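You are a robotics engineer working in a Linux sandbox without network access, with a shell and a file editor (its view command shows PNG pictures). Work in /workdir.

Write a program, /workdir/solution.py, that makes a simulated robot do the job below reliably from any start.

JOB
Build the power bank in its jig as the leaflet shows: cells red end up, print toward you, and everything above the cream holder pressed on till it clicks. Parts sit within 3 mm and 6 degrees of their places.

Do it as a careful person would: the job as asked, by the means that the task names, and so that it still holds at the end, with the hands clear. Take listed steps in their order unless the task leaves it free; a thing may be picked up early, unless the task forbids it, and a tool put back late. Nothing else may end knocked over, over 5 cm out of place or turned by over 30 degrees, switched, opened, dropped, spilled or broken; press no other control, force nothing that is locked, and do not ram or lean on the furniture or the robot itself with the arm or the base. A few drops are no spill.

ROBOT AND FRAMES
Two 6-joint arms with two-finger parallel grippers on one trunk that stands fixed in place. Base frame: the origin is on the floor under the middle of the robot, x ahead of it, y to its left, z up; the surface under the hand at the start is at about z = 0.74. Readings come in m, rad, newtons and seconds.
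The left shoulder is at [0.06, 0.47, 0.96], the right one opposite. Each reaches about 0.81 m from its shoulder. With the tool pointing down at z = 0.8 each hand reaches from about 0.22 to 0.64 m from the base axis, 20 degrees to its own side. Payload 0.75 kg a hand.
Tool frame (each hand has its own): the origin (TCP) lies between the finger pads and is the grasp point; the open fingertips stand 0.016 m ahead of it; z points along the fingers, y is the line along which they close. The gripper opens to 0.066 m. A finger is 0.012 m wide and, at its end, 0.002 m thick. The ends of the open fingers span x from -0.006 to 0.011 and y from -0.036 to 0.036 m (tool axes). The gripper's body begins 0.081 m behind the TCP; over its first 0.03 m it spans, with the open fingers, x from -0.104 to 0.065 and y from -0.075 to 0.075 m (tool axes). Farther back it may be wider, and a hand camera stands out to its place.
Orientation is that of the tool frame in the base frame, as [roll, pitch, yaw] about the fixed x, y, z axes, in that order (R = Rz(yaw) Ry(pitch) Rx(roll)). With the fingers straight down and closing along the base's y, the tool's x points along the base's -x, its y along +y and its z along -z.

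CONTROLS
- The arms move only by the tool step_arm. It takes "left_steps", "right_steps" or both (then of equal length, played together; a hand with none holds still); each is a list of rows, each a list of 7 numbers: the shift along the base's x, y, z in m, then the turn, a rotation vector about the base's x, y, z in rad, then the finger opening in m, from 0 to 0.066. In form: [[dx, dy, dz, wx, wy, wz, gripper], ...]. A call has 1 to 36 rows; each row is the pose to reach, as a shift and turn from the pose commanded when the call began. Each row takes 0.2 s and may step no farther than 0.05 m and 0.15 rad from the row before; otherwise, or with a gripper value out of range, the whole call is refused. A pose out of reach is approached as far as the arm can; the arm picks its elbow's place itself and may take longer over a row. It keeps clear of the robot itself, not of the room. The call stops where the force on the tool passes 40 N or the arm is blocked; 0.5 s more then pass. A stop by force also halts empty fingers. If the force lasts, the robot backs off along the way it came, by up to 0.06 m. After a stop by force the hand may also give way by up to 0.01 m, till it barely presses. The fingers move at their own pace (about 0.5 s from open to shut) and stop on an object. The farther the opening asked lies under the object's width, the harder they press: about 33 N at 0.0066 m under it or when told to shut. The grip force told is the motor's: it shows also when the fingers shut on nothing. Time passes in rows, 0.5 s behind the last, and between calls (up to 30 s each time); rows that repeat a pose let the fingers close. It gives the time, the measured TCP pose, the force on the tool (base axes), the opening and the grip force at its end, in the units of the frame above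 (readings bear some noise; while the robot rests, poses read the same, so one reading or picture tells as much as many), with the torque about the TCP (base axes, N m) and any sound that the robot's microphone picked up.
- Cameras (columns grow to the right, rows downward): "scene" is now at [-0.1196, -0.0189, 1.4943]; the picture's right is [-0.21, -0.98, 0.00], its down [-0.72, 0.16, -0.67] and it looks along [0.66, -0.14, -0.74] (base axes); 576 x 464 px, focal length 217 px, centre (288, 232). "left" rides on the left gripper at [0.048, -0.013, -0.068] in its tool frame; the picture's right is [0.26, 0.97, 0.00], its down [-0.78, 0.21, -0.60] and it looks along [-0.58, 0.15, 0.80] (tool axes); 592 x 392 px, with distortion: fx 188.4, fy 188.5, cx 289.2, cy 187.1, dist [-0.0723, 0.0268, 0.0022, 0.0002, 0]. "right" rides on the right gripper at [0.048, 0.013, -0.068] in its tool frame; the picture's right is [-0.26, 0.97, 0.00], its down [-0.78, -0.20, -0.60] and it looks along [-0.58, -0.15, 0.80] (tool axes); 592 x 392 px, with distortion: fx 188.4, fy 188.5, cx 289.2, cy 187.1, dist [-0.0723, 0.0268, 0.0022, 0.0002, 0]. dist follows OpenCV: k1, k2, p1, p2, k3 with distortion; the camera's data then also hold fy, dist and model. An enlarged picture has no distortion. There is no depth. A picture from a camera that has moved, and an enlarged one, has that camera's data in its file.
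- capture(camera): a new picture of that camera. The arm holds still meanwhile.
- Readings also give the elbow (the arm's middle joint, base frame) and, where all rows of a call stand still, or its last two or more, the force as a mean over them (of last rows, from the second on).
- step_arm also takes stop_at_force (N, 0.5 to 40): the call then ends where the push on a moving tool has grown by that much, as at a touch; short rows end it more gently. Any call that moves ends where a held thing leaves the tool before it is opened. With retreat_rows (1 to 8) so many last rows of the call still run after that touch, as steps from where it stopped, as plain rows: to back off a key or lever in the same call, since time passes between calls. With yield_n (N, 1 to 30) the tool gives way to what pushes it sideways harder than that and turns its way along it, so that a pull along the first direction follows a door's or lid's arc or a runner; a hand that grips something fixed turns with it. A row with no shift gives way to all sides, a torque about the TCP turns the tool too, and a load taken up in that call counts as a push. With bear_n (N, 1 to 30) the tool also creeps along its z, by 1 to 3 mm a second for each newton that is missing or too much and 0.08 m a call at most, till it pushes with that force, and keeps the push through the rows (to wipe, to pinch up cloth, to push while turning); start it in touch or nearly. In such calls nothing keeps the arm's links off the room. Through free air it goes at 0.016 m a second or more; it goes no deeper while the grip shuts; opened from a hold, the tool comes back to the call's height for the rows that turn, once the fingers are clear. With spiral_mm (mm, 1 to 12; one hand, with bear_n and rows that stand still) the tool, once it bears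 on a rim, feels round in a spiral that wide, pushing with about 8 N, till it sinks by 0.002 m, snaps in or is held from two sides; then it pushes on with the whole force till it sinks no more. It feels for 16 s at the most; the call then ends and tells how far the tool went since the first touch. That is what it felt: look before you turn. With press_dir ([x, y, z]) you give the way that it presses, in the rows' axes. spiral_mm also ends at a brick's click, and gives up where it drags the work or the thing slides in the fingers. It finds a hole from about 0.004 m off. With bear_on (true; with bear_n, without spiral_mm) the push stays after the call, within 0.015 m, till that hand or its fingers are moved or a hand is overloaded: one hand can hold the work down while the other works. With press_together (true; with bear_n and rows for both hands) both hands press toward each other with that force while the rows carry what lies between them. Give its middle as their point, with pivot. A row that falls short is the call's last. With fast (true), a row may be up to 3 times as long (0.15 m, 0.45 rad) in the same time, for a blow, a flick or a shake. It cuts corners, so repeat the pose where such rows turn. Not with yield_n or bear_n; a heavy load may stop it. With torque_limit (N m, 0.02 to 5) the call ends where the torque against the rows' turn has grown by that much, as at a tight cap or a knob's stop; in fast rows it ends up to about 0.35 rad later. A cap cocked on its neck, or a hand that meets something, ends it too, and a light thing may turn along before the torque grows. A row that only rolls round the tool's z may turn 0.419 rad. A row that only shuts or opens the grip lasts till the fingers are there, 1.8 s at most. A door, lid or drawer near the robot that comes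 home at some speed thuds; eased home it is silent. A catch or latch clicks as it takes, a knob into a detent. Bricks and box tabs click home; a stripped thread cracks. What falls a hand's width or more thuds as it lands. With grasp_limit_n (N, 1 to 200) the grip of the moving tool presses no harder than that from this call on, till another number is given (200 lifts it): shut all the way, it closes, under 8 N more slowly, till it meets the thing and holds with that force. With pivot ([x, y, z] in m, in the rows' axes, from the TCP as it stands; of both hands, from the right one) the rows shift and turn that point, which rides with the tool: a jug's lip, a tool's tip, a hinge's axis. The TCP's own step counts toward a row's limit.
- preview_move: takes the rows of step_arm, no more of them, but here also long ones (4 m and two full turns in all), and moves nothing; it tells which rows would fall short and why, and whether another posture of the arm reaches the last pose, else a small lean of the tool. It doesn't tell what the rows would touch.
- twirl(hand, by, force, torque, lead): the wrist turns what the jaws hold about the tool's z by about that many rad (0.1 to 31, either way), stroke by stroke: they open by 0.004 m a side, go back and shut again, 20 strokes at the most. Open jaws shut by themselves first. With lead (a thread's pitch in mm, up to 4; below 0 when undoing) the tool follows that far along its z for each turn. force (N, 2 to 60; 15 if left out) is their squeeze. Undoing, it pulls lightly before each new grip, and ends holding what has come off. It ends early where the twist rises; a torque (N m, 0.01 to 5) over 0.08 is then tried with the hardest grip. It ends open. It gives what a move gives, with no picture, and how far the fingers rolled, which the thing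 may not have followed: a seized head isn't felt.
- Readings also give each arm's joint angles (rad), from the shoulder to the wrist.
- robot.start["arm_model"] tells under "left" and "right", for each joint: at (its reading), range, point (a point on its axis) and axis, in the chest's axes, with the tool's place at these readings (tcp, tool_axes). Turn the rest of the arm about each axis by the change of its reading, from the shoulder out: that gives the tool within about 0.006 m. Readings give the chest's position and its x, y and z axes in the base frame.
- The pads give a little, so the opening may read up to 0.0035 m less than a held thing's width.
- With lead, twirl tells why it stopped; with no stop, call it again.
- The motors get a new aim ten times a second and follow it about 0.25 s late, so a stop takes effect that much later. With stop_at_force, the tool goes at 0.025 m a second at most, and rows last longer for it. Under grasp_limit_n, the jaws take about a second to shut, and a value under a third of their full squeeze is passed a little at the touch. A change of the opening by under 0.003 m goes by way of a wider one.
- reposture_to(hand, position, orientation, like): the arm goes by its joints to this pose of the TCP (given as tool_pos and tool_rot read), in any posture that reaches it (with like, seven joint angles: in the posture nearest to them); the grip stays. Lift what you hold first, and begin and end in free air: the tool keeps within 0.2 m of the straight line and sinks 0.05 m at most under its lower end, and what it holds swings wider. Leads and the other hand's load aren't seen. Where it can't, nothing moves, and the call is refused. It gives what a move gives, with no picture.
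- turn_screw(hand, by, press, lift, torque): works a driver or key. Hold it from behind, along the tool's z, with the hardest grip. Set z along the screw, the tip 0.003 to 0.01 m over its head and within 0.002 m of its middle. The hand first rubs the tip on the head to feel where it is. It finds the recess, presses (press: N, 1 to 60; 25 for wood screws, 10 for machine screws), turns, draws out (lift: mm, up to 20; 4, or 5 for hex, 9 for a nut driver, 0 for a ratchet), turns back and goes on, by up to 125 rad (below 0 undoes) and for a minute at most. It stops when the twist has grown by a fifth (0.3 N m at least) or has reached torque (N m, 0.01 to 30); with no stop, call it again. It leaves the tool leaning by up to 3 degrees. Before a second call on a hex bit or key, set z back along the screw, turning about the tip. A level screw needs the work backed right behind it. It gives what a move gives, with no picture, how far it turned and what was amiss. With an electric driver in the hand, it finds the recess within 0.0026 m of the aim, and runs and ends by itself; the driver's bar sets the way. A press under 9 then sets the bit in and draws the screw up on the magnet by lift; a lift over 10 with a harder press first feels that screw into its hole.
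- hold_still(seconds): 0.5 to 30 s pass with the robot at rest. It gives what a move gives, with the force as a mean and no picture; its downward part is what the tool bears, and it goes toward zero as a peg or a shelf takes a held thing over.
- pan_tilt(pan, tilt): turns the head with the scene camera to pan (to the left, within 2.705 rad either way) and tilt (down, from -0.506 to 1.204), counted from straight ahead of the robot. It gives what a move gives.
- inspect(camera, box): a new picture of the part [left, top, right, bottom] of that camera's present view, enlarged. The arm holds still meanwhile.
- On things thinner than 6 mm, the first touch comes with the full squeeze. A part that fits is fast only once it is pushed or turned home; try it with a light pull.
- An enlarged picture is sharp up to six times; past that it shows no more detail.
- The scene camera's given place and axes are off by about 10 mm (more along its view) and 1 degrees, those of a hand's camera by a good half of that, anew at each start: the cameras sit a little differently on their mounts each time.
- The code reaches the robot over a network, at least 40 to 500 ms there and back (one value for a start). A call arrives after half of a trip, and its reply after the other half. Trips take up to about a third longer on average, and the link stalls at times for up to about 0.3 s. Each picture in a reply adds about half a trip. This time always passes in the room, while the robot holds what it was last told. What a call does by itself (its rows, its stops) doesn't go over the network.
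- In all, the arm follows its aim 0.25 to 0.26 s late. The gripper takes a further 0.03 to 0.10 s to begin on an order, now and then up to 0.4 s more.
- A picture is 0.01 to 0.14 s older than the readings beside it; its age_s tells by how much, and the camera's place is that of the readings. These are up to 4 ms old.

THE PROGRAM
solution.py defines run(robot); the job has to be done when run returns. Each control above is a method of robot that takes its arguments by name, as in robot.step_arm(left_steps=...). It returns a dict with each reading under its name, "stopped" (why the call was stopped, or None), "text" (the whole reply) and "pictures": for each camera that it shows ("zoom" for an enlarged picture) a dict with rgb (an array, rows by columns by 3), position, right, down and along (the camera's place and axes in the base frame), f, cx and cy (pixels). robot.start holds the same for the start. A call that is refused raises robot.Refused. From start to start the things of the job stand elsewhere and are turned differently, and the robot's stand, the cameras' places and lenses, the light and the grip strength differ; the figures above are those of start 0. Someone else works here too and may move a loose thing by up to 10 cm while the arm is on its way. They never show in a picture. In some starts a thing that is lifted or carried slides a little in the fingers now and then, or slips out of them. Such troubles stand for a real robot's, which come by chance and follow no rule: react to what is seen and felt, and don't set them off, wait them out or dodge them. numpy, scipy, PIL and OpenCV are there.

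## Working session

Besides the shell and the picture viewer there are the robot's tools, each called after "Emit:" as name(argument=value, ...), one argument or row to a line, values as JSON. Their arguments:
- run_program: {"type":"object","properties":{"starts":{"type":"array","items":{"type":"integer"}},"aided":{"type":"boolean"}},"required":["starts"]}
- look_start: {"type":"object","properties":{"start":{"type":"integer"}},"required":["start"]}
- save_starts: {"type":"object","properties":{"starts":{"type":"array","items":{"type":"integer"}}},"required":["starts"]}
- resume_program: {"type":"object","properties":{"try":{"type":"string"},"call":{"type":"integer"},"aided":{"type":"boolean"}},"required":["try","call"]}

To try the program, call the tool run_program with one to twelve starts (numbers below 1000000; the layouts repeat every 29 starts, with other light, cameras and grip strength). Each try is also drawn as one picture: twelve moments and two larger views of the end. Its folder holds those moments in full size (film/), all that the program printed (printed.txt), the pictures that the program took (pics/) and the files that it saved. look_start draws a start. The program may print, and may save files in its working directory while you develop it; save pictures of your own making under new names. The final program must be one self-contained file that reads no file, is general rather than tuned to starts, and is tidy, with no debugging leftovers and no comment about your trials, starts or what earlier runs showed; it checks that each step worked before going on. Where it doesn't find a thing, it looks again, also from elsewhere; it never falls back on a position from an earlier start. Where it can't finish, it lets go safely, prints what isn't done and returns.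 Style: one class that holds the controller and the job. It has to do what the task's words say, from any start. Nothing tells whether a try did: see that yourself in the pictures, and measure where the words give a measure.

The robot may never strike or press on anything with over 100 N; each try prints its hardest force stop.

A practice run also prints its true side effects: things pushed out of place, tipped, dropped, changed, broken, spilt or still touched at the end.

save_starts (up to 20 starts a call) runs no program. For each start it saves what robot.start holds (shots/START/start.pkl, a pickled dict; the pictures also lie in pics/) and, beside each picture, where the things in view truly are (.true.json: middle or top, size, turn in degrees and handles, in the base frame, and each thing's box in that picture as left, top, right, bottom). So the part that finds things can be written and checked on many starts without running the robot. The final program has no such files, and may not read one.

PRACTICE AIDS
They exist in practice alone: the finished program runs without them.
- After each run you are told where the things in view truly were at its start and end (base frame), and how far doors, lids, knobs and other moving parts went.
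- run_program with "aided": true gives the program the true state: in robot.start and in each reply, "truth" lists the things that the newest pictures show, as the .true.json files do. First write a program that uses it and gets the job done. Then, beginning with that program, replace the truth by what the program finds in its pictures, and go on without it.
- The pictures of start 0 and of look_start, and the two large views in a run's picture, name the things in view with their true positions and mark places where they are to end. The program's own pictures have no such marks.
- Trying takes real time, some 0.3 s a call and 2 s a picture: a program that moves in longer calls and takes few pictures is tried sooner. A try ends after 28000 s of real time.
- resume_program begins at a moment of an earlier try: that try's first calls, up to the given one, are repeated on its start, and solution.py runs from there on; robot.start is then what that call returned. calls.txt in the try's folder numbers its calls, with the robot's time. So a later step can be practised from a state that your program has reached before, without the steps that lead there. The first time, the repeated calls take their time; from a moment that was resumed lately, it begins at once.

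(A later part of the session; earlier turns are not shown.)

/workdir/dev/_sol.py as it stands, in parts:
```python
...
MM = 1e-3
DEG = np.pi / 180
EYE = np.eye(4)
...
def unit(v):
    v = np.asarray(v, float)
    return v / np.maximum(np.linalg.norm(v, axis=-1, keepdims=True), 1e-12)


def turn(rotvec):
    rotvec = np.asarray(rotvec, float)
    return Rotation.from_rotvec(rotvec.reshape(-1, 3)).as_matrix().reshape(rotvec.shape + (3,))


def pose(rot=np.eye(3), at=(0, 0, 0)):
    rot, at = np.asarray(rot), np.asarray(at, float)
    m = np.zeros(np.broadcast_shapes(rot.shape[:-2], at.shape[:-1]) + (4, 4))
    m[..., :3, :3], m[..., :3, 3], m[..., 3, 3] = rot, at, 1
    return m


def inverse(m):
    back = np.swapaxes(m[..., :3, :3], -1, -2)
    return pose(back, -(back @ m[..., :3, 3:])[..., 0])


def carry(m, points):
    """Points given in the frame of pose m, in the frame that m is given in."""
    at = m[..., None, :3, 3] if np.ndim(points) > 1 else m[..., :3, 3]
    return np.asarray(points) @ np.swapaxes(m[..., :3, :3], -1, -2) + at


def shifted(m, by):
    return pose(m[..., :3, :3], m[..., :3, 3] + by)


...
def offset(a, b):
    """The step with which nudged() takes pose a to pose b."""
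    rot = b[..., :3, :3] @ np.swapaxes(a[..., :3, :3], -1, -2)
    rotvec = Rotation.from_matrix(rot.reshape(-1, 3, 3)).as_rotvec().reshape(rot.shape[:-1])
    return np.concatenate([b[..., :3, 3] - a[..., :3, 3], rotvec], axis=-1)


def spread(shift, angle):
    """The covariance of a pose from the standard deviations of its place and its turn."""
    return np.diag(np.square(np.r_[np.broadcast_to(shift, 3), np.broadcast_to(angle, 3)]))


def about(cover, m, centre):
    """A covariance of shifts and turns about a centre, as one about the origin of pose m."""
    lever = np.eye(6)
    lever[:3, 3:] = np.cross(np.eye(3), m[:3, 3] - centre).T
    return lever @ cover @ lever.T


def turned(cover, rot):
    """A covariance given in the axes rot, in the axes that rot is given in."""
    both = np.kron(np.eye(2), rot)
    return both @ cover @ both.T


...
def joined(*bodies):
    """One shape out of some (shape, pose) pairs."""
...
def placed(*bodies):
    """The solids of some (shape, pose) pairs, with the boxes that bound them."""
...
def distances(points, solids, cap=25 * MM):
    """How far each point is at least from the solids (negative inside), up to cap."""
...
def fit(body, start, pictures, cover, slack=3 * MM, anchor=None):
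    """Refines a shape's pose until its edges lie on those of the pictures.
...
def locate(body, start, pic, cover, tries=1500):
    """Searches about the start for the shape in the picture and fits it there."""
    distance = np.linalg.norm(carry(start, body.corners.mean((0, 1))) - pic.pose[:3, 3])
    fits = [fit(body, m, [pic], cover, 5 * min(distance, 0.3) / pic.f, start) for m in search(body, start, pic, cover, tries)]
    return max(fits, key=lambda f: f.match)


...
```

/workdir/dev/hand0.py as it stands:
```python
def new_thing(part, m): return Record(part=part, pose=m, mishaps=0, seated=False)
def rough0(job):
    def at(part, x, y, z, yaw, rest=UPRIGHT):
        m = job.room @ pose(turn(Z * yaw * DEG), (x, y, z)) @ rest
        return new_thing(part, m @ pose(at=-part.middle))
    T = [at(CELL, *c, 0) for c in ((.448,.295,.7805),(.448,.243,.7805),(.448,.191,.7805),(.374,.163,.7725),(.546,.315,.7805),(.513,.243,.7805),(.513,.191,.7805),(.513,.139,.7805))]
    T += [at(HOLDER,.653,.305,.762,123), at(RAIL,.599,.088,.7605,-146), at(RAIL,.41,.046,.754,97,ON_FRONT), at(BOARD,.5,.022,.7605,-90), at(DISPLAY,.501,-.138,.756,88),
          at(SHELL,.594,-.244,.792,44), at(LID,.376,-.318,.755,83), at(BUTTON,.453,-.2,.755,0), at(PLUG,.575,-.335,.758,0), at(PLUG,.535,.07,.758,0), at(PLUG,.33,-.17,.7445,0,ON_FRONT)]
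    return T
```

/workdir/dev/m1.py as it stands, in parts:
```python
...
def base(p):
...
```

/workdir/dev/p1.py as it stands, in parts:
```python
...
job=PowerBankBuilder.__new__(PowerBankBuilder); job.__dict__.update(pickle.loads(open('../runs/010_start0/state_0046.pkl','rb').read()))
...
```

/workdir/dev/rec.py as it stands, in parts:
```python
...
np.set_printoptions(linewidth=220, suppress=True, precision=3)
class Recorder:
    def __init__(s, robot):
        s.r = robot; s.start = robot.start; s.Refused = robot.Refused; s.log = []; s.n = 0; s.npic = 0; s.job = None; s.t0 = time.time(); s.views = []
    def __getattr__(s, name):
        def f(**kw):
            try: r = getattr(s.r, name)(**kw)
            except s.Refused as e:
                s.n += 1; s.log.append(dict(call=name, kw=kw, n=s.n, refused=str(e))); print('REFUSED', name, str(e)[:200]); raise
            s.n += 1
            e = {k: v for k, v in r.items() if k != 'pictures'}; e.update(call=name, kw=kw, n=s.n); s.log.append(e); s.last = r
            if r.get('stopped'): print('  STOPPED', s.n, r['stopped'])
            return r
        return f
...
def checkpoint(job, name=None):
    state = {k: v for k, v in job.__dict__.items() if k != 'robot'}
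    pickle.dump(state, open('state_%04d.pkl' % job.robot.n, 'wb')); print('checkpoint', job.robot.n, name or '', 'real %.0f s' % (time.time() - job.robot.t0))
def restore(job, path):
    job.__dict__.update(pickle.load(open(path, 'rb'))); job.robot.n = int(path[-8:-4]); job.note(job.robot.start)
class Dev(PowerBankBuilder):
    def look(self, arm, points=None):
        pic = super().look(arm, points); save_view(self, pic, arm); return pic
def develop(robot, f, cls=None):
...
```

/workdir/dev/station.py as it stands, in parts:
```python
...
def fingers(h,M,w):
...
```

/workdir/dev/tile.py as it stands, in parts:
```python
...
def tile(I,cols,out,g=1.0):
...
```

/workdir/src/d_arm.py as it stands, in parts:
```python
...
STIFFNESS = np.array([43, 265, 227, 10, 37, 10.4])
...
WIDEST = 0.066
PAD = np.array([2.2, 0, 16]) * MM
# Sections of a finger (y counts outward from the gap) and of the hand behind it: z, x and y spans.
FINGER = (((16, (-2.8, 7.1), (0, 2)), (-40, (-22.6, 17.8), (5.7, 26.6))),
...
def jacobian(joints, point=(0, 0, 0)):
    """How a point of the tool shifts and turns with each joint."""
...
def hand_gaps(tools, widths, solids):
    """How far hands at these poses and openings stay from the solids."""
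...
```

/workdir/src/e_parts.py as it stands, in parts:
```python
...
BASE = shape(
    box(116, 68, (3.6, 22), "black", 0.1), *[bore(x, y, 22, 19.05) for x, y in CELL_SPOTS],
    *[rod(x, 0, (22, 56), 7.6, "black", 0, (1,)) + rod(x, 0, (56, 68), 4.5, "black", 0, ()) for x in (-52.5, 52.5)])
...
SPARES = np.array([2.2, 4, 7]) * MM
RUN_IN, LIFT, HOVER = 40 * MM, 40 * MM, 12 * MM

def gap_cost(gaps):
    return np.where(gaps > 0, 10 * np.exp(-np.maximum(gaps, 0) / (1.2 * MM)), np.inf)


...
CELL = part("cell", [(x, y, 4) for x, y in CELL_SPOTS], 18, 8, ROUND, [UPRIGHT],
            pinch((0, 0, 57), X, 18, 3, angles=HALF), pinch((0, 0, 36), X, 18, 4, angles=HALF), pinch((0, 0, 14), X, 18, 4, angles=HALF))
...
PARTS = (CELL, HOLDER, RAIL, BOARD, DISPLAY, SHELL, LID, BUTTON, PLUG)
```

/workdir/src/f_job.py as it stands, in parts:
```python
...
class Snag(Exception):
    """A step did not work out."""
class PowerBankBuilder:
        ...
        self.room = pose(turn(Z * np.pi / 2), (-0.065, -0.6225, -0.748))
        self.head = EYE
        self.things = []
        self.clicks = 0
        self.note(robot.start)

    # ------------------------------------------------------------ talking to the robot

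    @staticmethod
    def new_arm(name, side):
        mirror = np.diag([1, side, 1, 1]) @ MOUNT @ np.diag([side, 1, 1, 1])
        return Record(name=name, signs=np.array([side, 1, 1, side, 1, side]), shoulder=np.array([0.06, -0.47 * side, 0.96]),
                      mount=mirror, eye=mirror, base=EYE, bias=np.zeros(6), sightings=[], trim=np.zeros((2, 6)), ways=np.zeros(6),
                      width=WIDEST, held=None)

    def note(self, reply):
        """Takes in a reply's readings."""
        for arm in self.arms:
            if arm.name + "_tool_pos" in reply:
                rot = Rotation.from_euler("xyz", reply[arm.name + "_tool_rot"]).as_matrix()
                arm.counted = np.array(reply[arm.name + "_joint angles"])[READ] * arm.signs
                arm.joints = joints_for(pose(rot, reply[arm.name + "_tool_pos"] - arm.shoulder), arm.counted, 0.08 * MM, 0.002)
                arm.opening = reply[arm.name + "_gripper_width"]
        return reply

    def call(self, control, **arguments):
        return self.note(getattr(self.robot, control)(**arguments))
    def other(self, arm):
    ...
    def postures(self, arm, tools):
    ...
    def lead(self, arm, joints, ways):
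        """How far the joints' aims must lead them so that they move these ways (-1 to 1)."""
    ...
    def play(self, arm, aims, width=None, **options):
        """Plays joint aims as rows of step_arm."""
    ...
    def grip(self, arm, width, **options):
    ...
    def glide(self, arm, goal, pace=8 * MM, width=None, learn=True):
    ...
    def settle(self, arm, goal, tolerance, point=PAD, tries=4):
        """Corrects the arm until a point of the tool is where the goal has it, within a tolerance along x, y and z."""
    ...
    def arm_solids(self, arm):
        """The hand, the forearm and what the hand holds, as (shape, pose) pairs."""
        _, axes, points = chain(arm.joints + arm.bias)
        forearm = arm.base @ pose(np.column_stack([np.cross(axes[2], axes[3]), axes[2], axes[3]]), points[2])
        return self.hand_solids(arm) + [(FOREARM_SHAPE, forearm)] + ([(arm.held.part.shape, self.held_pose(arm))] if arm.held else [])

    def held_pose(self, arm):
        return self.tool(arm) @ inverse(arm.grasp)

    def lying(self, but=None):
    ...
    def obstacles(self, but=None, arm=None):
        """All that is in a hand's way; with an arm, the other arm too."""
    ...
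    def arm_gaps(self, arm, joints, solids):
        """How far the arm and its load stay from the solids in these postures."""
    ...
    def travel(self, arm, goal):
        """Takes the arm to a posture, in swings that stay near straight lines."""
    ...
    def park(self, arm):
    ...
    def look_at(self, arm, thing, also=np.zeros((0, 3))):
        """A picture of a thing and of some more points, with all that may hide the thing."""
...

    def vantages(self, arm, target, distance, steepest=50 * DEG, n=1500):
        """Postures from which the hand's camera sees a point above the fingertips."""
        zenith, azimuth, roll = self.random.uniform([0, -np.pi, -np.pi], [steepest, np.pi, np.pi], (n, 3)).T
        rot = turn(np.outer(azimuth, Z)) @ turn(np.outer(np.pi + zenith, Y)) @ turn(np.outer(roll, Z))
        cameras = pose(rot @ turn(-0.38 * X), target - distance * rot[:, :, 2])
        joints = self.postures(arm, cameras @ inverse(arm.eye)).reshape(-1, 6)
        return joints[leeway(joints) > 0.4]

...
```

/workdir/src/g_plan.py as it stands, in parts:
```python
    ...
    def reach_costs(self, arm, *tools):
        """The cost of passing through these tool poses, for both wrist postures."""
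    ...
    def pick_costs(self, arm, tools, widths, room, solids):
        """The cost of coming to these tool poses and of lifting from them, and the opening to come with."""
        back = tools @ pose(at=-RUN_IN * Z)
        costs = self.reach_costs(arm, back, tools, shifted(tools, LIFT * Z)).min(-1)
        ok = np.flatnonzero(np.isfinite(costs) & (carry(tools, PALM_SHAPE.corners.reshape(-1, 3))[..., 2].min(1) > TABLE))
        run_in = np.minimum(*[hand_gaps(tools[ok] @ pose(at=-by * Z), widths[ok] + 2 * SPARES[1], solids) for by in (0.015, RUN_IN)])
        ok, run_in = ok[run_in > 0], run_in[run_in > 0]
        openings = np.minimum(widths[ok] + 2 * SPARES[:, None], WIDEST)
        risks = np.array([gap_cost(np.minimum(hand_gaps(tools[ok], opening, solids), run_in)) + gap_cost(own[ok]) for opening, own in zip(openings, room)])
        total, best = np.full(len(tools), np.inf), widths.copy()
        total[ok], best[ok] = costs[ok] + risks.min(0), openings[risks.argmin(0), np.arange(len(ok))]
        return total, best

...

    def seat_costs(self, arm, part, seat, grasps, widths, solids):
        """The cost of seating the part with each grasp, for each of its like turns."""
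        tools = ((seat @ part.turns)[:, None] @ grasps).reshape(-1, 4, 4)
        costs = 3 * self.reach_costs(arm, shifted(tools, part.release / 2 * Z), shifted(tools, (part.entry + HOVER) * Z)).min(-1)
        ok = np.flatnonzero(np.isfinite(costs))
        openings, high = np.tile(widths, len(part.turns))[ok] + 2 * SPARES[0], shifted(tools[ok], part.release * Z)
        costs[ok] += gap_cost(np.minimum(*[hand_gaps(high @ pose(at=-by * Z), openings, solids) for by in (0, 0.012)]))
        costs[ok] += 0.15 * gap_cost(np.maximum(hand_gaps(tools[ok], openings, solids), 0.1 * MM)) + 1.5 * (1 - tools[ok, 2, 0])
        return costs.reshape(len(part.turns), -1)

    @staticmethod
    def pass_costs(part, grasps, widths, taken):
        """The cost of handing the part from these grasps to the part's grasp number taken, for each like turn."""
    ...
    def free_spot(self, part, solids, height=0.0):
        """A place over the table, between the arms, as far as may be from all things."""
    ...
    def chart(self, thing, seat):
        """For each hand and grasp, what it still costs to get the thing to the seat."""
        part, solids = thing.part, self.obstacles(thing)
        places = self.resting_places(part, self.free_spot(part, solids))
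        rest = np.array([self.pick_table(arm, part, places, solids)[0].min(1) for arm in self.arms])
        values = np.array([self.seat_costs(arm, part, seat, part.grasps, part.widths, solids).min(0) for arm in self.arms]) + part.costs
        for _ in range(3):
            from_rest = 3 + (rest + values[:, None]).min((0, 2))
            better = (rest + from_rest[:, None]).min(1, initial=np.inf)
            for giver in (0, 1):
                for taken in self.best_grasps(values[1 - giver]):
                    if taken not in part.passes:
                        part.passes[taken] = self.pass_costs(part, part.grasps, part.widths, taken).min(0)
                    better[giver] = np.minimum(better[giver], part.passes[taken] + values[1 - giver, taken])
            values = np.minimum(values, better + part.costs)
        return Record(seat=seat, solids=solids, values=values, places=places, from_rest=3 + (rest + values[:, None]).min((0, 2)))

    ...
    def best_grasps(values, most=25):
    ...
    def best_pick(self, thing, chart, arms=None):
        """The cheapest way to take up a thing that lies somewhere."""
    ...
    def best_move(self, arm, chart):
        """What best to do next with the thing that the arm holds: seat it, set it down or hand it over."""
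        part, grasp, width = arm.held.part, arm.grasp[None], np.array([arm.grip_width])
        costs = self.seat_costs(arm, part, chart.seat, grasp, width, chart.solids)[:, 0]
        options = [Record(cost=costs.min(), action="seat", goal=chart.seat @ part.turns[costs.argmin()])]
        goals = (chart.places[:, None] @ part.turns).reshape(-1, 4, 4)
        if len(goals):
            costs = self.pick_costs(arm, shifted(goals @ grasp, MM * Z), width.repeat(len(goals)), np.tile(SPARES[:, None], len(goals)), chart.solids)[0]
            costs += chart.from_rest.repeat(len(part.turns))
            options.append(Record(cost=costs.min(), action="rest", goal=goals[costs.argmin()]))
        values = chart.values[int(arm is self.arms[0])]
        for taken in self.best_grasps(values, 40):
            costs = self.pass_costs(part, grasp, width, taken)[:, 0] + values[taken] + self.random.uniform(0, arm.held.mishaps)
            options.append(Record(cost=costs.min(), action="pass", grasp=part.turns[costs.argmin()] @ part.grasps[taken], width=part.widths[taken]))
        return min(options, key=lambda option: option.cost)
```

```bash
cd /workdir/src; python3 - <<'E'
p='e_parts.py'; s=open(p).read()
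s=s.replace("np.where(gaps > 0, 10 * np.exp(-np.maximum(gaps, 0) / (1.2 * MM)), np.inf)","np.where(gaps > -1.2 * MM, 10 * np.exp(-np.maximum(gaps / (1.2 * MM), -1)), np.inf)")
s=s.replace("RUN_IN, LIFT,","LEANS = pose(turn(np.outer(np.array([0, 4, 8, 12]) * DEG, X)))\nRUN_IN, LIFT,")
open(p,'w').write(s)
p='g_plan.py'; s=open(p).read()
a=s.index('    def seat_costs'); b=s.index('    @staticmethod\n    def pass_costs')
s=s[:a]+'''    def seat_costs(self, arm, part, seat, grasps, widths, solids):
        """The poses in which the part may enter its seat (turned alike, leaning), and their cost with each grasp."""
        goals = (seat @ LEANS[:, None] @ part.turns).reshape(-1, 4, 4)
        tools = (goals[:, None] @ grasps).reshape(-1, 4, 4)
        costs = 3 * self.reach_costs(arm, shifted(tools, part.release / 2 * Z), shifted(tools, (part.entry + HOVER) * Z)).min(-1)
        ok = np.flatnonzero(np.isfinite(costs))
        openings, high = np.tile(widths, len(goals))[ok] + 2 * SPARES[0], shifted(tools[ok], part.release * Z)
        costs[ok] += gap_cost(np.minimum(*[hand_gaps(high @ pose(at=-by * Z), openings, solids) for by in (0, 0.012)]))
        costs[ok] += 0.15 * gap_cost(np.maximum(hand_gaps(tools[ok], openings, solids), 0)) + 1.5 * (1 - tools[ok, 2, 0])
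        return goals, costs.reshape(len(goals), -1) + 40 * np.abs(goals[:, 1:2, 2])

'''+s[b:]
s=s.replace("part.grasps, part.widths, solids).min(0) for arm","part.grasps, part.widths, solids)[1].min(0) for arm")
s=s.replace('''        costs = self.seat_costs(arm, part, chart.seat, grasp, width, chart.solids)[:, 0]
        options = [Record(cost=costs.min(), action="seat", goal=chart.seat @ part.turns[costs.argmin()])]''','''        goals, costs = self.seat_costs(arm, part, chart.seat, grasp, width, chart.solids)
        options = [Record(cost=costs.min(), action="seat", goal=goals[costs.argmin()])]''')
s=s.replace("ok, run_in = ok[run_in > 0], run_in[run_in > 0]","ok, run_in = ok[run_in > -MM], run_in[run_in > -MM]")
open(p,'w').write(s)
p='f_job.py'; s=open(p).read()
s=s.replace('''                arm.opening = reply[arm.name + "_gripper_width"]
''','''                arm.opening = reply[arm.name + "_gripper_width"]
                if arm.held:
                    arm.held.pose = self.tool(arm) @ inverse(arm.grasp)
''')
s=s.replace('''    def held_pose(self, arm):
        return self.tool(arm) @ inverse(arm.grasp)
''','''    def put(self, thing, m):
        """Takes a thing to be at this pose, also within the hand that holds it."""
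        thing.pose = m
        for arm in self.arms:
            if arm.held is thing:
                arm.grasp = inverse(m) @ self.tool(arm)
''').replace("self.held_pose(arm)","arm.held.pose")
s=s.replace("def vantages(self, arm, target, distance, steepest=50 * DEG, n=1500):","def vantages(self, arm, target, distance, zeniths=(0, 50 * DEG), n=1500):")
s=s.replace("self.random.uniform([0, -np.pi, -np.pi], [steepest, np.pi, np.pi], (n, 3)).T","self.random.uniform([zeniths[0], -np.pi, -np.pi], [zeniths[1], np.pi, np.pi], (n, 3)).T")
open(p,'w').write(s)
E
cat > h_handle.py <<'E'
    # ------------------------------------------------------------ handling parts

    def come_to(self, arm, *tools):
        """Travels to the first of some tool poses, in the posture that serves best for all of them."""
        joints = self.postures(arm, tools[0])
        costs = self.reach_costs(arm, *tools) + 0.1 * np.nan_to_num(np.abs(joints - arm.joints).sum(1))
        if not np.isfinite(costs.min()):
            raise Snag("out of the %s arm's reach" % arm.name)
        self.travel(arm, joints[costs.argmin()])

    def relax(self, arm):
        """Takes the strain off the joints' friction, so that the arm does not creep."""
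        arm.ways = np.zeros(6)
        self.play(arm, [arm.joints + self.lead(arm, arm.joints, arm.ways)])

    def find_in_hand(self, arm):
        """Measures how the held thing sits between the fingers."""
        thing, tool = arm.held, self.tool(arm)
        cover = about(turned(spread([1.5 * MM, 0.4 * MM, 1.5 * MM], [0.05, 0.06, 0.03]), tool[:3, :3]), thing.pose, carry(tool, PAD))
        found = locate(thing.part.shape, thing.pose, self.look_at(arm, thing), cover)
        self.trace("in hand", found, thing.pose, tool)
        if found.match > 0.4:
            self.put(thing, found.pose)
        return found

    def grasp(self, arm, thing, grasp, width, opening, doubt):
        """Comes up to a thing, takes aim by the hand's camera and closes the fingers on it."""
        body, back = thing.part.shape, pose(at=-RUN_IN * Z)
        self.grip(arm, opening)
        self.come_to(arm, thing.pose @ grasp @ back, thing.pose @ grasp, shifted(thing.pose @ grasp, LIFT * Z))
        anchor, cover = thing.pose, about(doubt, thing.pose, carry(thing.pose, thing.part.middle))
        pictures = [self.look_at(arm, thing)]
        found = locate(body, anchor, pictures[0], cover, 3000)
        self.trace("far", found, anchor)
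        if found.match < 0.4:
            raise Snag("the %s is not where it was" % thing.part.name)
        self.put(thing, found.pose)
        near = pose(at=-0.016 * Z)
        self.glide(arm, thing.pose @ grasp @ near)
        pictures.append(self.look_at(arm, thing))
        found = fit(body, thing.pose, pictures, cover, 2 * MM, anchor)
        self.trace("near", found, thing.pose)
        self.put(thing, found.pose)
        self.settle(arm, thing.pose @ grasp @ near, 1.8 * MM, tries=2)
        self.glide(arm, thing.pose @ grasp, 4 * MM)
        self.settle(arm, thing.pose @ grasp, 1.4 * MM)
        self.trace("at", None, thing.pose @ grasp, self.tool(arm))
        self.grip(arm, 0)
        print("   opening %.1f for %.1f" % (arm.opening / MM, width / MM))
        if not width - max(4.5 * MM, 0.1 * width) < arm.opening < width + 2.5 * MM:
            self.let_go(arm, opening)
            raise Snag("the fingers missed the %s" % thing.part.name)
        tool = self.tool(arm)
        centred = shifted(thing.pose, tool[:3, 1] * (tool[:3, 1] @ (tool[:3, 3] - (thing.pose @ grasp)[:3, 3])))
        arm.held, arm.grasp, arm.grip_width = thing, inverse(centred) @ tool, width

    def let_go(self, arm, opening, away=RUN_IN):
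        """Opens the fingers and draws them back."""
        self.grip(arm, opening)
        arm.held = None
        self.glide(arm, self.tool(arm) @ pose(at=-away * Z))

    def pick_up(self, thing, pick):
        self.grasp(pick.arm, thing, pick.grasp, pick.width, pick.opening, thing.doubt)
        self.glide(pick.arm, shifted(self.tool(pick.arm), LIFT * Z))
        self.find_in_hand(pick.arm)

    def set_down(self, arm, goal):
        thing, tool = arm.held, goal @ arm.grasp
        self.come_to(arm, shifted(tool, 0.025 * Z), tool)
        self.glide(arm, shifted(tool, 5 * MM * Z))
        self.settle(arm, shifted(tool, 5 * MM * Z), 2.5 * MM, tries=2)
        self.glide(arm, shifted(tool, -3 * MM * Z), 2 * MM, learn=False)
        self.trace("down", None, goal, thing.pose)
        at = shifted(goal, (thing.pose[:3, 3] - goal[:3, 3]) * [1, 1, 0])
        self.let_go(arm, arm.grip_width + 2 * SPARES[2])
        thing.pose, thing.doubt = at, spread([2 * MM, 2 * MM, 1.5 * MM], [0.02, 0.02, 0.05])

    def meeting(self, giver, grasp):
        """A pose of the held thing, low over the table, at which both hands can hold it."""
        thing, taker = giver.held, self.other(giver)
        solids = self.obstacles()
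        poses = pose(Rotation.random(4000, rng=self.random).as_matrix())
        poses = shifted(poses, self.free_spot(thing.part, solids) + self.random.uniform([-0.02, -0.03, 0.05], [0.02, 0.03, 0.16], (4000, 3)) - carry(poses, thing.part.middle))
        costs = 12 * carry(poses, thing.part.middle)[:, 2]
        for arm, g in ((giver, giver.grasp), (taker, grasp)):
            tools = poses @ g
            joints = np.nan_to_num(self.postures(arm, tools))
            costs += (self.reach_costs(arm, tools, tools @ pose(at=-RUN_IN * Z)) + 0.08 * np.abs(joints - arm.joints).sum(-1)).min(-1)
            costs += 2 * np.maximum(tools[:, 2, 2], 0) + np.maximum(tools[:, 0, 2] * arm.signs[0], -0.3)
        best = poses[self.best_grasps(costs, 150)]
        gaps = np.min([hand_gaps(best @ g @ pose(at=-by * Z), WIDEST, solids) for g in (giver.grasp, grasp) for by in (0, RUN_IN)]
                      + [distances(carry(best, thing.part.points), solids).min(1)], 0)
        if not (gaps > 0.015).any():
            raise Snag("the hands find no place to meet")
        return best[np.argmax(gaps > 0.015)]

    def hand_over(self, giver, grasp, width):
        thing, taker = giver.held, self.other(giver)
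        tool = self.meeting(giver, grasp) @ giver.grasp
        self.come_to(giver, tool, tool @ pose(at=-RUN_IN * Z))
        self.relax(giver)
        self.find_in_hand(giver)
        self.grasp(taker, thing, grasp, width, min(width + 2 * SPARES[1], WIDEST), spread(2.5 * MM, 0.03))
        giver.held = None
        self.let_go(giver, giver.grip_width + 2 * SPARES[1], 0.06)
        self.find_in_hand(taker)
        self.park(giver)

    def fetch(self, thing, seat):
        """Gets a thing into a hand in such a way that it can be seated; tells the hand and the pose to aim for."""
        chart = self.chart(thing, seat)
        for _ in range(8):
            arm = next((arm for arm in self.arms if arm.held), None)
            if arm is None:
                pick = self.best_pick(thing, chart)
                print("  pick", pick.arm.name, round(pick.cost, 1), carry(pick.grasp, PAD) * 1e3, pick.width)
                if not np.isfinite(pick.cost):
                    raise Snag("there is no way to take the %s" % thing.part.name)
                self.park(self.other(pick.arm))
                self.pick_up(thing, pick)
                continue
            move = self.best_move(arm, chart)
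            print("  move", arm.name, move.action, round(move.cost, 1))
            if not np.isfinite(move.cost):
                raise Snag("there is no way on with the %s" % thing.part.name)
            if move.action == "seat":
                return arm, move.goal
            if move.action == "rest":
                self.set_down(arm, move.goal)
            else:
                self.hand_over(arm, move.grasp, move.width)
        raise Snag("the %s does not get into a fit grasp" % thing.part.name)

    # ------------------------------------------------------------ seating parts

    def stack(self):
        return joined((BASE, EYE), *[(thing.part.shape, thing.pose) for thing in self.things if thing.seated])

    def watch(self, arm, target):
        """Sets a free hand's camera to look at a place on the jig from the side."""
        solids = self.obstacles(arm=arm)
        joints = np.vstack([self.vantages(arm, target, distance, (55 * DEG, 75 * DEG)) for distance in (0.17, 0.21, 0.26)])
        eyes = (self.tool(arm, joints) @ arm.eye)[:, :3, 3]
        upright = (self.tool(arm, joints) @ arm.eye)[:, 2, 1]
        costs = 20 * np.linalg.norm(eyes - target, axis=1) + 0.15 * np.abs(joints - arm.joints).sum(1) + upright + 2 * unit(eyes - target)[:, 0] * -arm.signs[0]
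        joints = joints[np.argsort(costs)[:80]]
        free = self.arm_gaps(arm, joints, solids) > 0.018
        if free.any():
            self.travel(arm, joints[free.argmax()])
            self.relax(arm)

    def register(self, arm, thing, seat):
        """A picture of a thing over its seat, by which the arm's frame is also set right against the stack."""
        frame = np.vstack([carry(seat, thing.part.points), seat[:3, 3] + 0.035 * np.array([X, -X, Y, -Y])])
        pic = self.look_at(arm, thing, frame)
        hiders, pic.blockers = pic.blockers, placed(*pic.hands, *([] if thing.seated else [(thing.part.shape, thing.pose)])).planes
        found = locate(self.stack(), EYE, pic, about(spread(1.2 * MM, 0.005), EYE, seat[:3, 3]))
        self.trace("stack " + arm.name, found, EYE, None, seat[:3, 3])
        if found.match > 0.4:
            arm.base, pic.pose = inverse(found.pose) @ arm.base, inverse(found.pose) @ pic.pose
            if arm.held:
                thing.pose = inverse(found.pose) @ thing.pose
        pic.blockers = hiders
        return pic

    def measure(self, arm, seat, doubt):
        """Measures the held thing against the stack with both hands' cameras."""
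        thing = arm.held
        pictures = [self.register(each, thing, seat) for each in (arm, self.other(arm))]
        cover = about(doubt, thing.pose, carry(self.tool(arm), PAD))
        found = fit(thing.part.shape, locate(thing.part.shape, thing.pose, pictures[0], cover).pose, pictures, cover, 2.5 * MM, thing.pose)
        self.trace("held", found, thing.pose)
        if found.match > 0.35:
            self.put(thing, found.pose)
        return found

    def insert(self, arm, goal, seat):
        """Leads the held thing into its seat and lets it go."""
        thing = arm.held
        part = thing.part

        def tool_at(height, aside=(0, 0)):
            return shifted(goal, [*aside, height]) @ arm.grasp

        def foot():
            return inverse(arm.grasp)[:3, 3]

        self.come_to(arm, tool_at(part.entry + HOVER), tool_at(part.release / 2))
        self.watch(self.other(arm), seat[:3, 3] + (part.entry + 0.01) * Z)
        self.measure(arm, seat, spread(1.5 * MM, 0.04))
        self.glide(arm, tool_at(part.entry + 4 * MM), 3 * MM)
        self.measure(arm, seat, spread(0.8 * MM, 0.02))
        spots = np.mgrid[-3:3.1:0.25, -3:3.1:0.25].reshape(2, -1).T * MM
        chances, aside = 1 / (1 + np.square(spots / (0.9 * MM)).sum(1)) ** 2, np.zeros(2)
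        for attempt in range(25):
            miss = self.settle(arm, tool_at(part.entry + 3.5 * MM, aside), [0.6 * MM, 0.6 * MM, 2.2 * MM], foot(), 3)
            before = thing.pose[:3, 3] - goal[:3, 3]
            reply = self.glide(arm, tool_at(part.entry - 6 * MM, aside), 2 * MM, learn=False)
            at = thing.pose[:3, 3] - goal[:3, 3]
            print("   peck", attempt, (aside * 1e3).round(1), round(miss, 1), (before * 1e3).round(1), (at * 1e3).round(1), (offset(goal, thing.pose)[3:] * 1e3).round(), reply[arm.name + "_force"], reply.get("sound", ""))
            if at[2] < part.entry - 2.2 * MM:
                break
            chances *= 1 - 0.85 * np.exp(-np.square((spots - at[:2]) / (0.6 * MM)).sum(1))
            aside = spots[chances.argmax()]
            self.glide(arm, tool_at(part.entry + 3.5 * MM, at[:2]), 5 * MM, learn=False)
        else:
            raise Snag("the %s does not enter its seat" % part.name)
        heights = np.linspace(-3 * MM, part.release, 12)
        clear = hand_gaps(np.array([tool_at(max(h, 0)) for h in heights]), arm.grip_width + 2 * SPARES[0], self.obstacles()) > 0.5 * MM
        reply = self.glide(arm, tool_at(heights[np.argmax(clear) if clear.any() else -1], at[:2] * 0.5), 2 * MM, learn=False)
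        print("   sunk", ((thing.pose[:3, 3] - goal[:3, 3]) * 1e3).round(1), (offset(goal, thing.pose)[3:] * 1e3).round(), reply[arm.name + "_force"], reply.get("sound", ""))
        self.let_go(arm, arm.grip_width + 2 * SPARES[0], 0.03)

    def inspect_seat(self, thing, seat):
        """How far a thing that was let go lies off its seat."""
        like = seat @ thing.part.turns
        seat = like[np.linalg.norm(offset(like, thing.pose)[:, 3:], axis=1).argmin()]
        thing.pose = shifted(seat, np.clip(thing.pose[2, 3] - seat[2, 3], 0, 0.004) / 2 * Z)
        pictures = [self.register(arm, thing, seat) for arm in self.arms]
        cover = spread([0.7 * MM, 0.7 * MM, 3 * MM], 0.03)
        found = fit(thing.part.shape, locate(thing.part.shape, thing.pose, pictures[1], cover).pose, pictures, cover, 2 * MM, thing.pose)
        self.trace("seated", found, seat)
        thing.pose = found.pose
        return found

    def press(self, arm, point, force):
        """Presses down on a point with the shut fingertips."""
        tilt, way, roll = np.mgrid[25:66:8, -40:41:10, 0:360:90].reshape(3, -1) * DEG
        way += np.arctan2(*(point - arm.base[:3, 3])[1::-1])
        rot = turn(np.outer(way, Z)) @ turn(np.outer(np.pi - tilt, Y)) @ turn(np.outer(roll, Z))
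        tips = TIP_EDGES[(rot[:, 2] @ TIP_EDGES.T).argmin(1)]
        tools = pose(rot, point - (rot @ tips[..., None])[..., 0])
        costs = self.reach_costs(arm, shifted(tools, 0.015 * Z), shifted(tools, -4 * MM * Z)).min(-1) + 2 * tilt + 0.3 * (1 - np.cos(roll))
        costs += gap_cost(hand_gaps(shifted(tools, 4 * MM * Z), 0, self.obstacles()))
        tool, tip = tools[costs.argmin()], tips[costs.argmin()]
        self.grip(arm, 0)
        self.come_to(arm, shifted(tool, 0.015 * Z), tool)
        self.glide(arm, shifted(tool, 5 * MM * Z), 4 * MM)
        self.settle(arm, shifted(tool, 5 * MM * Z), [MM, MM, 2.5 * MM], tip)
        self.glide(arm, shifted(tool, -4 * MM * Z), 3 * MM, learn=False)
        touching, before = arm.aim, carry(self.tool(arm), tip)
        give = jacobian(arm.joints, tip)[:3].T @ (-Z) / STIFFNESS
        print("   press tilt %.0f roll %.0f touch" % (tilt[costs.argmin()] / DEG, roll[costs.argmin()] / DEG), ((before - point) * 1e3).round(1))
        last = 0
        for f in force:
            reply = self.play(arm, [touching + give * g for g in (*np.linspace(last, f, 4)[1:], f)])
            last = f
            print("    F", f, ((carry(self.tool(arm), tip) - before) * 1e3).round(1), reply[arm.name + "_force"], [l for l in reply["text"].split("\n") if "sound" in l or "heard" in l or "click" in l])
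            if reply["stopped"] or "click" in reply["text"]:
                break
        self.play(arm, np.linspace(arm.aim, touching, 4)[1:])
        self.glide(arm, shifted(self.tool(arm), 0.02 * Z), learn=False)

    def trace(self, tag, found, before, frame=None, at=None):
        after = frame if found is None else found.pose
        step = offset(before, after)
        if at is not None:
            step[:3] = carry(after, at) - at
        if found is None:
            step[:3] = carry(after, PAD) - carry(before, PAD)
        elif frame is not None:
            step = (step.reshape(2, 3) @ frame[:3, :3]).ravel()
        print("   %d %s" % (self.robot.n, tag), "" if found is None else "%.2f/%d" % (found.match, found.seen), (step[:3] * 1e3).round(1), (step[3:] * 1e3).round(),
              "" if found is None else "sd %s %s" % ((np.sqrt(np.diag(found.cover))[:3] * 1e3).round(1), (np.sqrt(np.diag(found.cover))[3:] * 1e3).round()))
E
python3 - <<'E'
p='/workdir/src/d_arm.py'; s=open(p).read()
s=s.replace('''# Sections of a finger''','''TIP_EDGES = np.array([(-2.8, 0, 16), (7.1, 0, 16), (2.2, -2, 16), (2.2, 2, 16)]) * MM
# Sections of a finger''')
open(p,'w').write(s)
E
cat > ../dev/x4.py <<'E'
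def exp(job):
    restore(job, '/workdir/runs/010_start0/state_0046.pkl')
    for arm in job.arms: arm.home = arm.base
    job.things = rough0(job)
    for t in job.things: t.doubt = spread([3 * MM, 3 * MM, 1.5 * MM], [.03, .03, .08])
    for i, k in ((3, 0), (7, 1)):
        thing, seat = job.things[i], CELL.seats[k]; print('cell', k)
        arm, goal = job.fetch(thing, seat)
        job.insert(arm, goal, seat); job.inspect_seat(thing, seat); thing.seated = True
        for arm in job.arms: arm.base = arm.home
        checkpoint(job)
def run(robot): develop(robot, exp)
E
python3 - <<'E'
p='/workdir/dev/rec.py'; s=open(p).read()
s=s.replace('''    state = {k: v for k, v in job.__dict__.items() if k != 'robot'}
    pickle.dump(state, open('state_%04d.pkl' % job.robot.n, 'wb')); print''','''    state = {k: v for k, v in job.__dict__.items() if k != 'robot'}
    for t in job.things: t.part = t.part.name
    pickle.dump(state, open('state_%04d.pkl' % job.robot.n, 'wb'))
    for t in job.things: t.part = KIND[t.part]
    print''').replace('''job.robot.n = int(path[-8:-4]); job.note''','''job.robot.n = int(path[-8:-4])
    for t in job.things: t.part = KIND[t.part]
    job.note''').replace("class Recorder:","KIND = {p.name: p for p in PARTS}\nclass Recorder:")
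open(p,'w').write(s)
E
python3 build.py ../dev/rec.py ../dev/hand0.py ../dev/x4.py; cd ../dev;  export OMP_NUM_THREADS=1; python3 p1.py | grep -A40 holder
```

```text
holder 0 1.3s
   pick left 7.3 [-0.26  0.   12.53] 0.013900000000000001 0.0279 tilt 15 az 33 camup 0.26 lee 0.54
    rest 6.4 tilt 15 az -45 camup 0.26 lee 1.21 [0. 0. 1.]
   pick right 3.3 [ 0.    0.71 12.79] 0.039799999999999995 0.0478 tilt 45 az -135 camup 0.71 lee 1.51
    seat 1.4 tilt 45 az 90 camup 0.71 lee 0.63 [0. 0. 1.]
rail 0 5.2s
   pick right 21.1 [42.59  0.   16.59] 0.012 0.02 tilt 45 az 124 camup -0.71 lee 0.39
    pass 16.5 [ 1.41 -0.   18.91] 0.012 z.z -1.00
    pass 13.5 [43.    0.17 16.27] 0.012 z.z -0.96
    seat 8.9 tilt 33 az 157 camup 0.50 lee 0.40 [0.   0.14 0.99]
rail 1 3.8s
   pick left 8.2 [-0.  -2.  16.7] 0.0088 0.0228 tilt 0 az 52 camup 0.00 lee 0.70
    pass 7.6 [43.    0.17 16.27] 0.012 z.z -0.09
    seat 2.2 tilt 30 az 170 camup 0.50 lee 0.59 [0. 0. 1.]
board 0 1.0s
   pick right 8.2 [ 2.    0.   15.77] 0.007 0.021 tilt 30 az 180 camup -0.50 lee 0.69
    pass 7.7 [-16.48   0.    19.43] 0.007 z.z -0.97
    pass 4.4 [-17.     0.87  18.5 ] 0.0544 z.z -0.48
    seat 0.9 tilt 60 az 90 camup 0.87 lee 0.67 [0. 0. 1.]
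display 0 2.6s
   pick right 16.6 [ 0.  0. 12.] 0.02 0.034 tilt 0 az 0 camup 0.00 lee 0.96
    pass 16.5 [1.   0.   4.23] 0.004 z.z -0.87
    pass 12.3 [ 0.  0. 12.] 0.018000000000000002 z.z -0.97
    seat 8.1 tilt 45 az 176 camup -0.71 lee 0.31 [0.   0.07 1.  ]
shell 0 2.2s
   pick right 4.9 [  1.   -36.7   77.27] 0.0026000000000000003 0.0166 tilt 30 az 134 camup -0.50 lee 1.20
    rest 4.8 tilt 30 az 105 camup -0.50 lee 1.47 [0. 0. 1.]
   pick right 1.8 [60.7   1.   77.27] 0.0026000000000000003 0.0166 tilt 30 az -165 camup 0.50 lee 1.22
    seat 1.7 tilt 30 az 90 camup 0.50 lee 0.67 [0. 0. 1.]
lid 0 0.7s
   pick right 3.5 [ 0.   19.91 15.29] 0.055 0.063 tilt 45 az -97 camup 0.71 lee 1.41
    seat 1.9 tilt 45 az 90 camup 0.71 lee 0.45 [0. 0. 1.]
button 0 3.2s
   pick right 23.5 [0.   1.   8.27] 0.01 0.024 tilt 30 az 180 camup 0.50 lee 1.29
    seat 5.5 tilt 30 az 135 camup 0.50 lee 0.73 [0. 0. 1.]
plug 0 4.1s
   pick right 7.2 [ 0.    0.71 15.79] 0.016 0.03 tilt 45 az 180 camup 0.71 lee 1.13
    seat 7.1 tilt 49 az 90 camup 0.75 lee 0.30 [0.   0.07 1.  ]
plug 1 2.6s
   pick left 49.4 [ 0.   -0.5  15.63] 0.016 0.03 tilt 30 az -0 camup 0.50 lee 0.63
    seat inf tilt 30 az -90 camup 0.50 lee -1.00 [0. 0. 1.]
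```

Emit:
resume_program(
  try="010_start0",
  call=46,
)

```text
start 0: the program ran to its end; ended at 97 s after 18 calls; force stops 0; side effects: bank cell is still touched; picture: runs/015_start0/film.png
truly, at the start (base frame, m): teal battery cell middle [0.448, 0.295, 0.78], turned 90.0 degrees; teal battery cell middle [0.448, 0.243, 0.78], turned 130.0 degrees; teal battery cell middle [0.448, 0.191, 0.78], turned 170.0 degrees; teal battery cell middle [0.374, 0.163, 0.772], turned 9.0 degrees; teal battery cell middle [0.546, 0.315, 0.78], turned -15.0 degrees; teal battery cell middle [0.513, 0.243, 0.78], turned -70.0 degrees; teal battery cell middle [0.513, 0.191, 0.78], turned -30.0 degrees; teal battery cell middle [0.513, 0.139, 0.78], turned 10.0 degrees; cream cell holder middle [0.653, 0.305, 0.762], turned 123.0 degrees; red contact rail middle [0.599, 0.088, 0.76], turned -146.0 degrees; red contact rail middle [0.41, 0.046, 0.754], turned 97.0 degrees; green charge board middle [0.5, 0.022, 0.76], turned -90.0 degrees; white charge display middle [0.501, -0.138, 0.756], turned 88.0 degrees; grey case shell middle [0.594, -0.244, 0.792], turned 44.0 degrees; black case lid middle [0.376, -0.318, 0.755], turned 83.0 degrees; orange button cap middle [0.453, -0.2, 0.755], turned -141.0 degrees
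truly, at the end (base frame, m): teal battery cell middle [0.448, 0.295, 0.78], turned 90.0 degrees; teal battery cell middle [0.448, 0.243, 0.78], turned 130.0 degrees; teal battery cell middle [0.448, 0.191, 0.78], turned 170.0 degrees; teal battery cell middle [0.375, 0.169, 0.88], turned 9.0 degrees; teal battery cell middle [0.546, 0.315, 0.78], turned -15.0 degrees; teal battery cell middle [0.513, 0.243, 0.78], turned -70.0 degrees; teal battery cell middle [0.513, 0.191, 0.78], turned -30.0 degrees; teal battery cell middle [0.513, 0.139, 0.78], turned 10.0 degrees; cream cell holder middle [0.653, 0.305, 0.762], turned 123.0 degrees; red contact rail middle [0.599, 0.088, 0.76], turned -146.0 degrees; red contact rail middle [0.41, 0.046, 0.754], turned 97.0 degrees; green charge board middle [0.5, 0.022, 0.76], turned -90.0 degrees; white charge display middle [0.501, -0.138, 0.756], turned 88.0 degrees; grey case shell middle [0.594, -0.244, 0.792], turned 44.0 degrees; black case lid middle [0.376, -0.318, 0.755], turned 83.0 degrees; orange button cap middle [0.453, -0.2, 0.755], turned -141.0 degrees
cell 0
  pick right 1.7 [ 1.837  1.837 55.5  ] 0.018000000000000002
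   50 far 0.46/89 [-15.9  -1.   -0.4] [ 27.  54. -96.] sd [0.5 0.4 1.1] [ 4.  7. 55.]
   52 near 0.44/178 [-2.6  1.8  0.1] [27. 24. 69.] sd [0.2 0.1 0.5] [ 5.  4. 52.]
   59 at  [0.3 0.2 0.2] [-5.  1. -2.] 
   opening 16.6 for 18.0
   62 in hand 0.83/74 [ 1.9 -0.2 -1.4] [  9. -73.   2.] sd [0.2 0.1 0.3] [ 3.  3. 36.]
  move right seat 3.4
REFUSED reposture_to it found no way there; nothing moved
Traceback (most recent call last):
  File "solution.py", line 1416, in develop
    try: f(job)
         ~^^^^^
  File "solution.py", line 1449, in exp
    job.insert(arm, goal, seat); job.inspect_seat(thing, seat); thing.seated = True
    ~~~~~~~~~~^^^^^^^^^^^^^^^^^
  File "solution.py", line 1299, in insert
    self.come_to(arm, tool_at(part.entry + HOVER), tool_at(part.release / 2))
    ~~~~~~~~~~~~^^^^^^^^^^^^^^^^^^^^^^^^^^^^^^^^^^^^^^^^^^^^^^^^^^^^^^^^^^^^^
  File "solution.py", line 1119, in come_to
    self.travel(arm, joints[costs.argmin()])
    ~~~~~~~~~~~^^^^^^^^^^^^^^^^^^^^^^^^^^^^^
  File "solution.py", line 864, in travel
    self.swing(arm, joints)
    ~~~~~~~~~~^^^^^^^^^^^^^
  File "solution.py", line 751, in swing
    self.call("reposture_to", hand=arm.name, position=(tool[:3, 3] + arm.shoulder).tolist(),
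    ~~~~~~~~~^^^^^^^^^^^^^^^^^^^^^^^^^^^^^^^^^^^^^^^^^^^^^^^^^^^^^^^^^^^^^^^^^^^^^^^^^^^^^^^
  File "solution.py", line 707, in call
    return self.note(getattr(self.robot, control)(**arguments))
                     ~~~~~~~~~~~~~~~~~~~~~~~~~~~~^^^^^^^^^^^^^
  File "solution.py", line 1387, in f
    try: r = getattr(s.r, name)(**kw)
             ~~~~~~~~~~~~~~~~~~^^^^^^
Refused: it found no way there; nothing moved

calls 64 pics 3 real 40 s cpu 8
```

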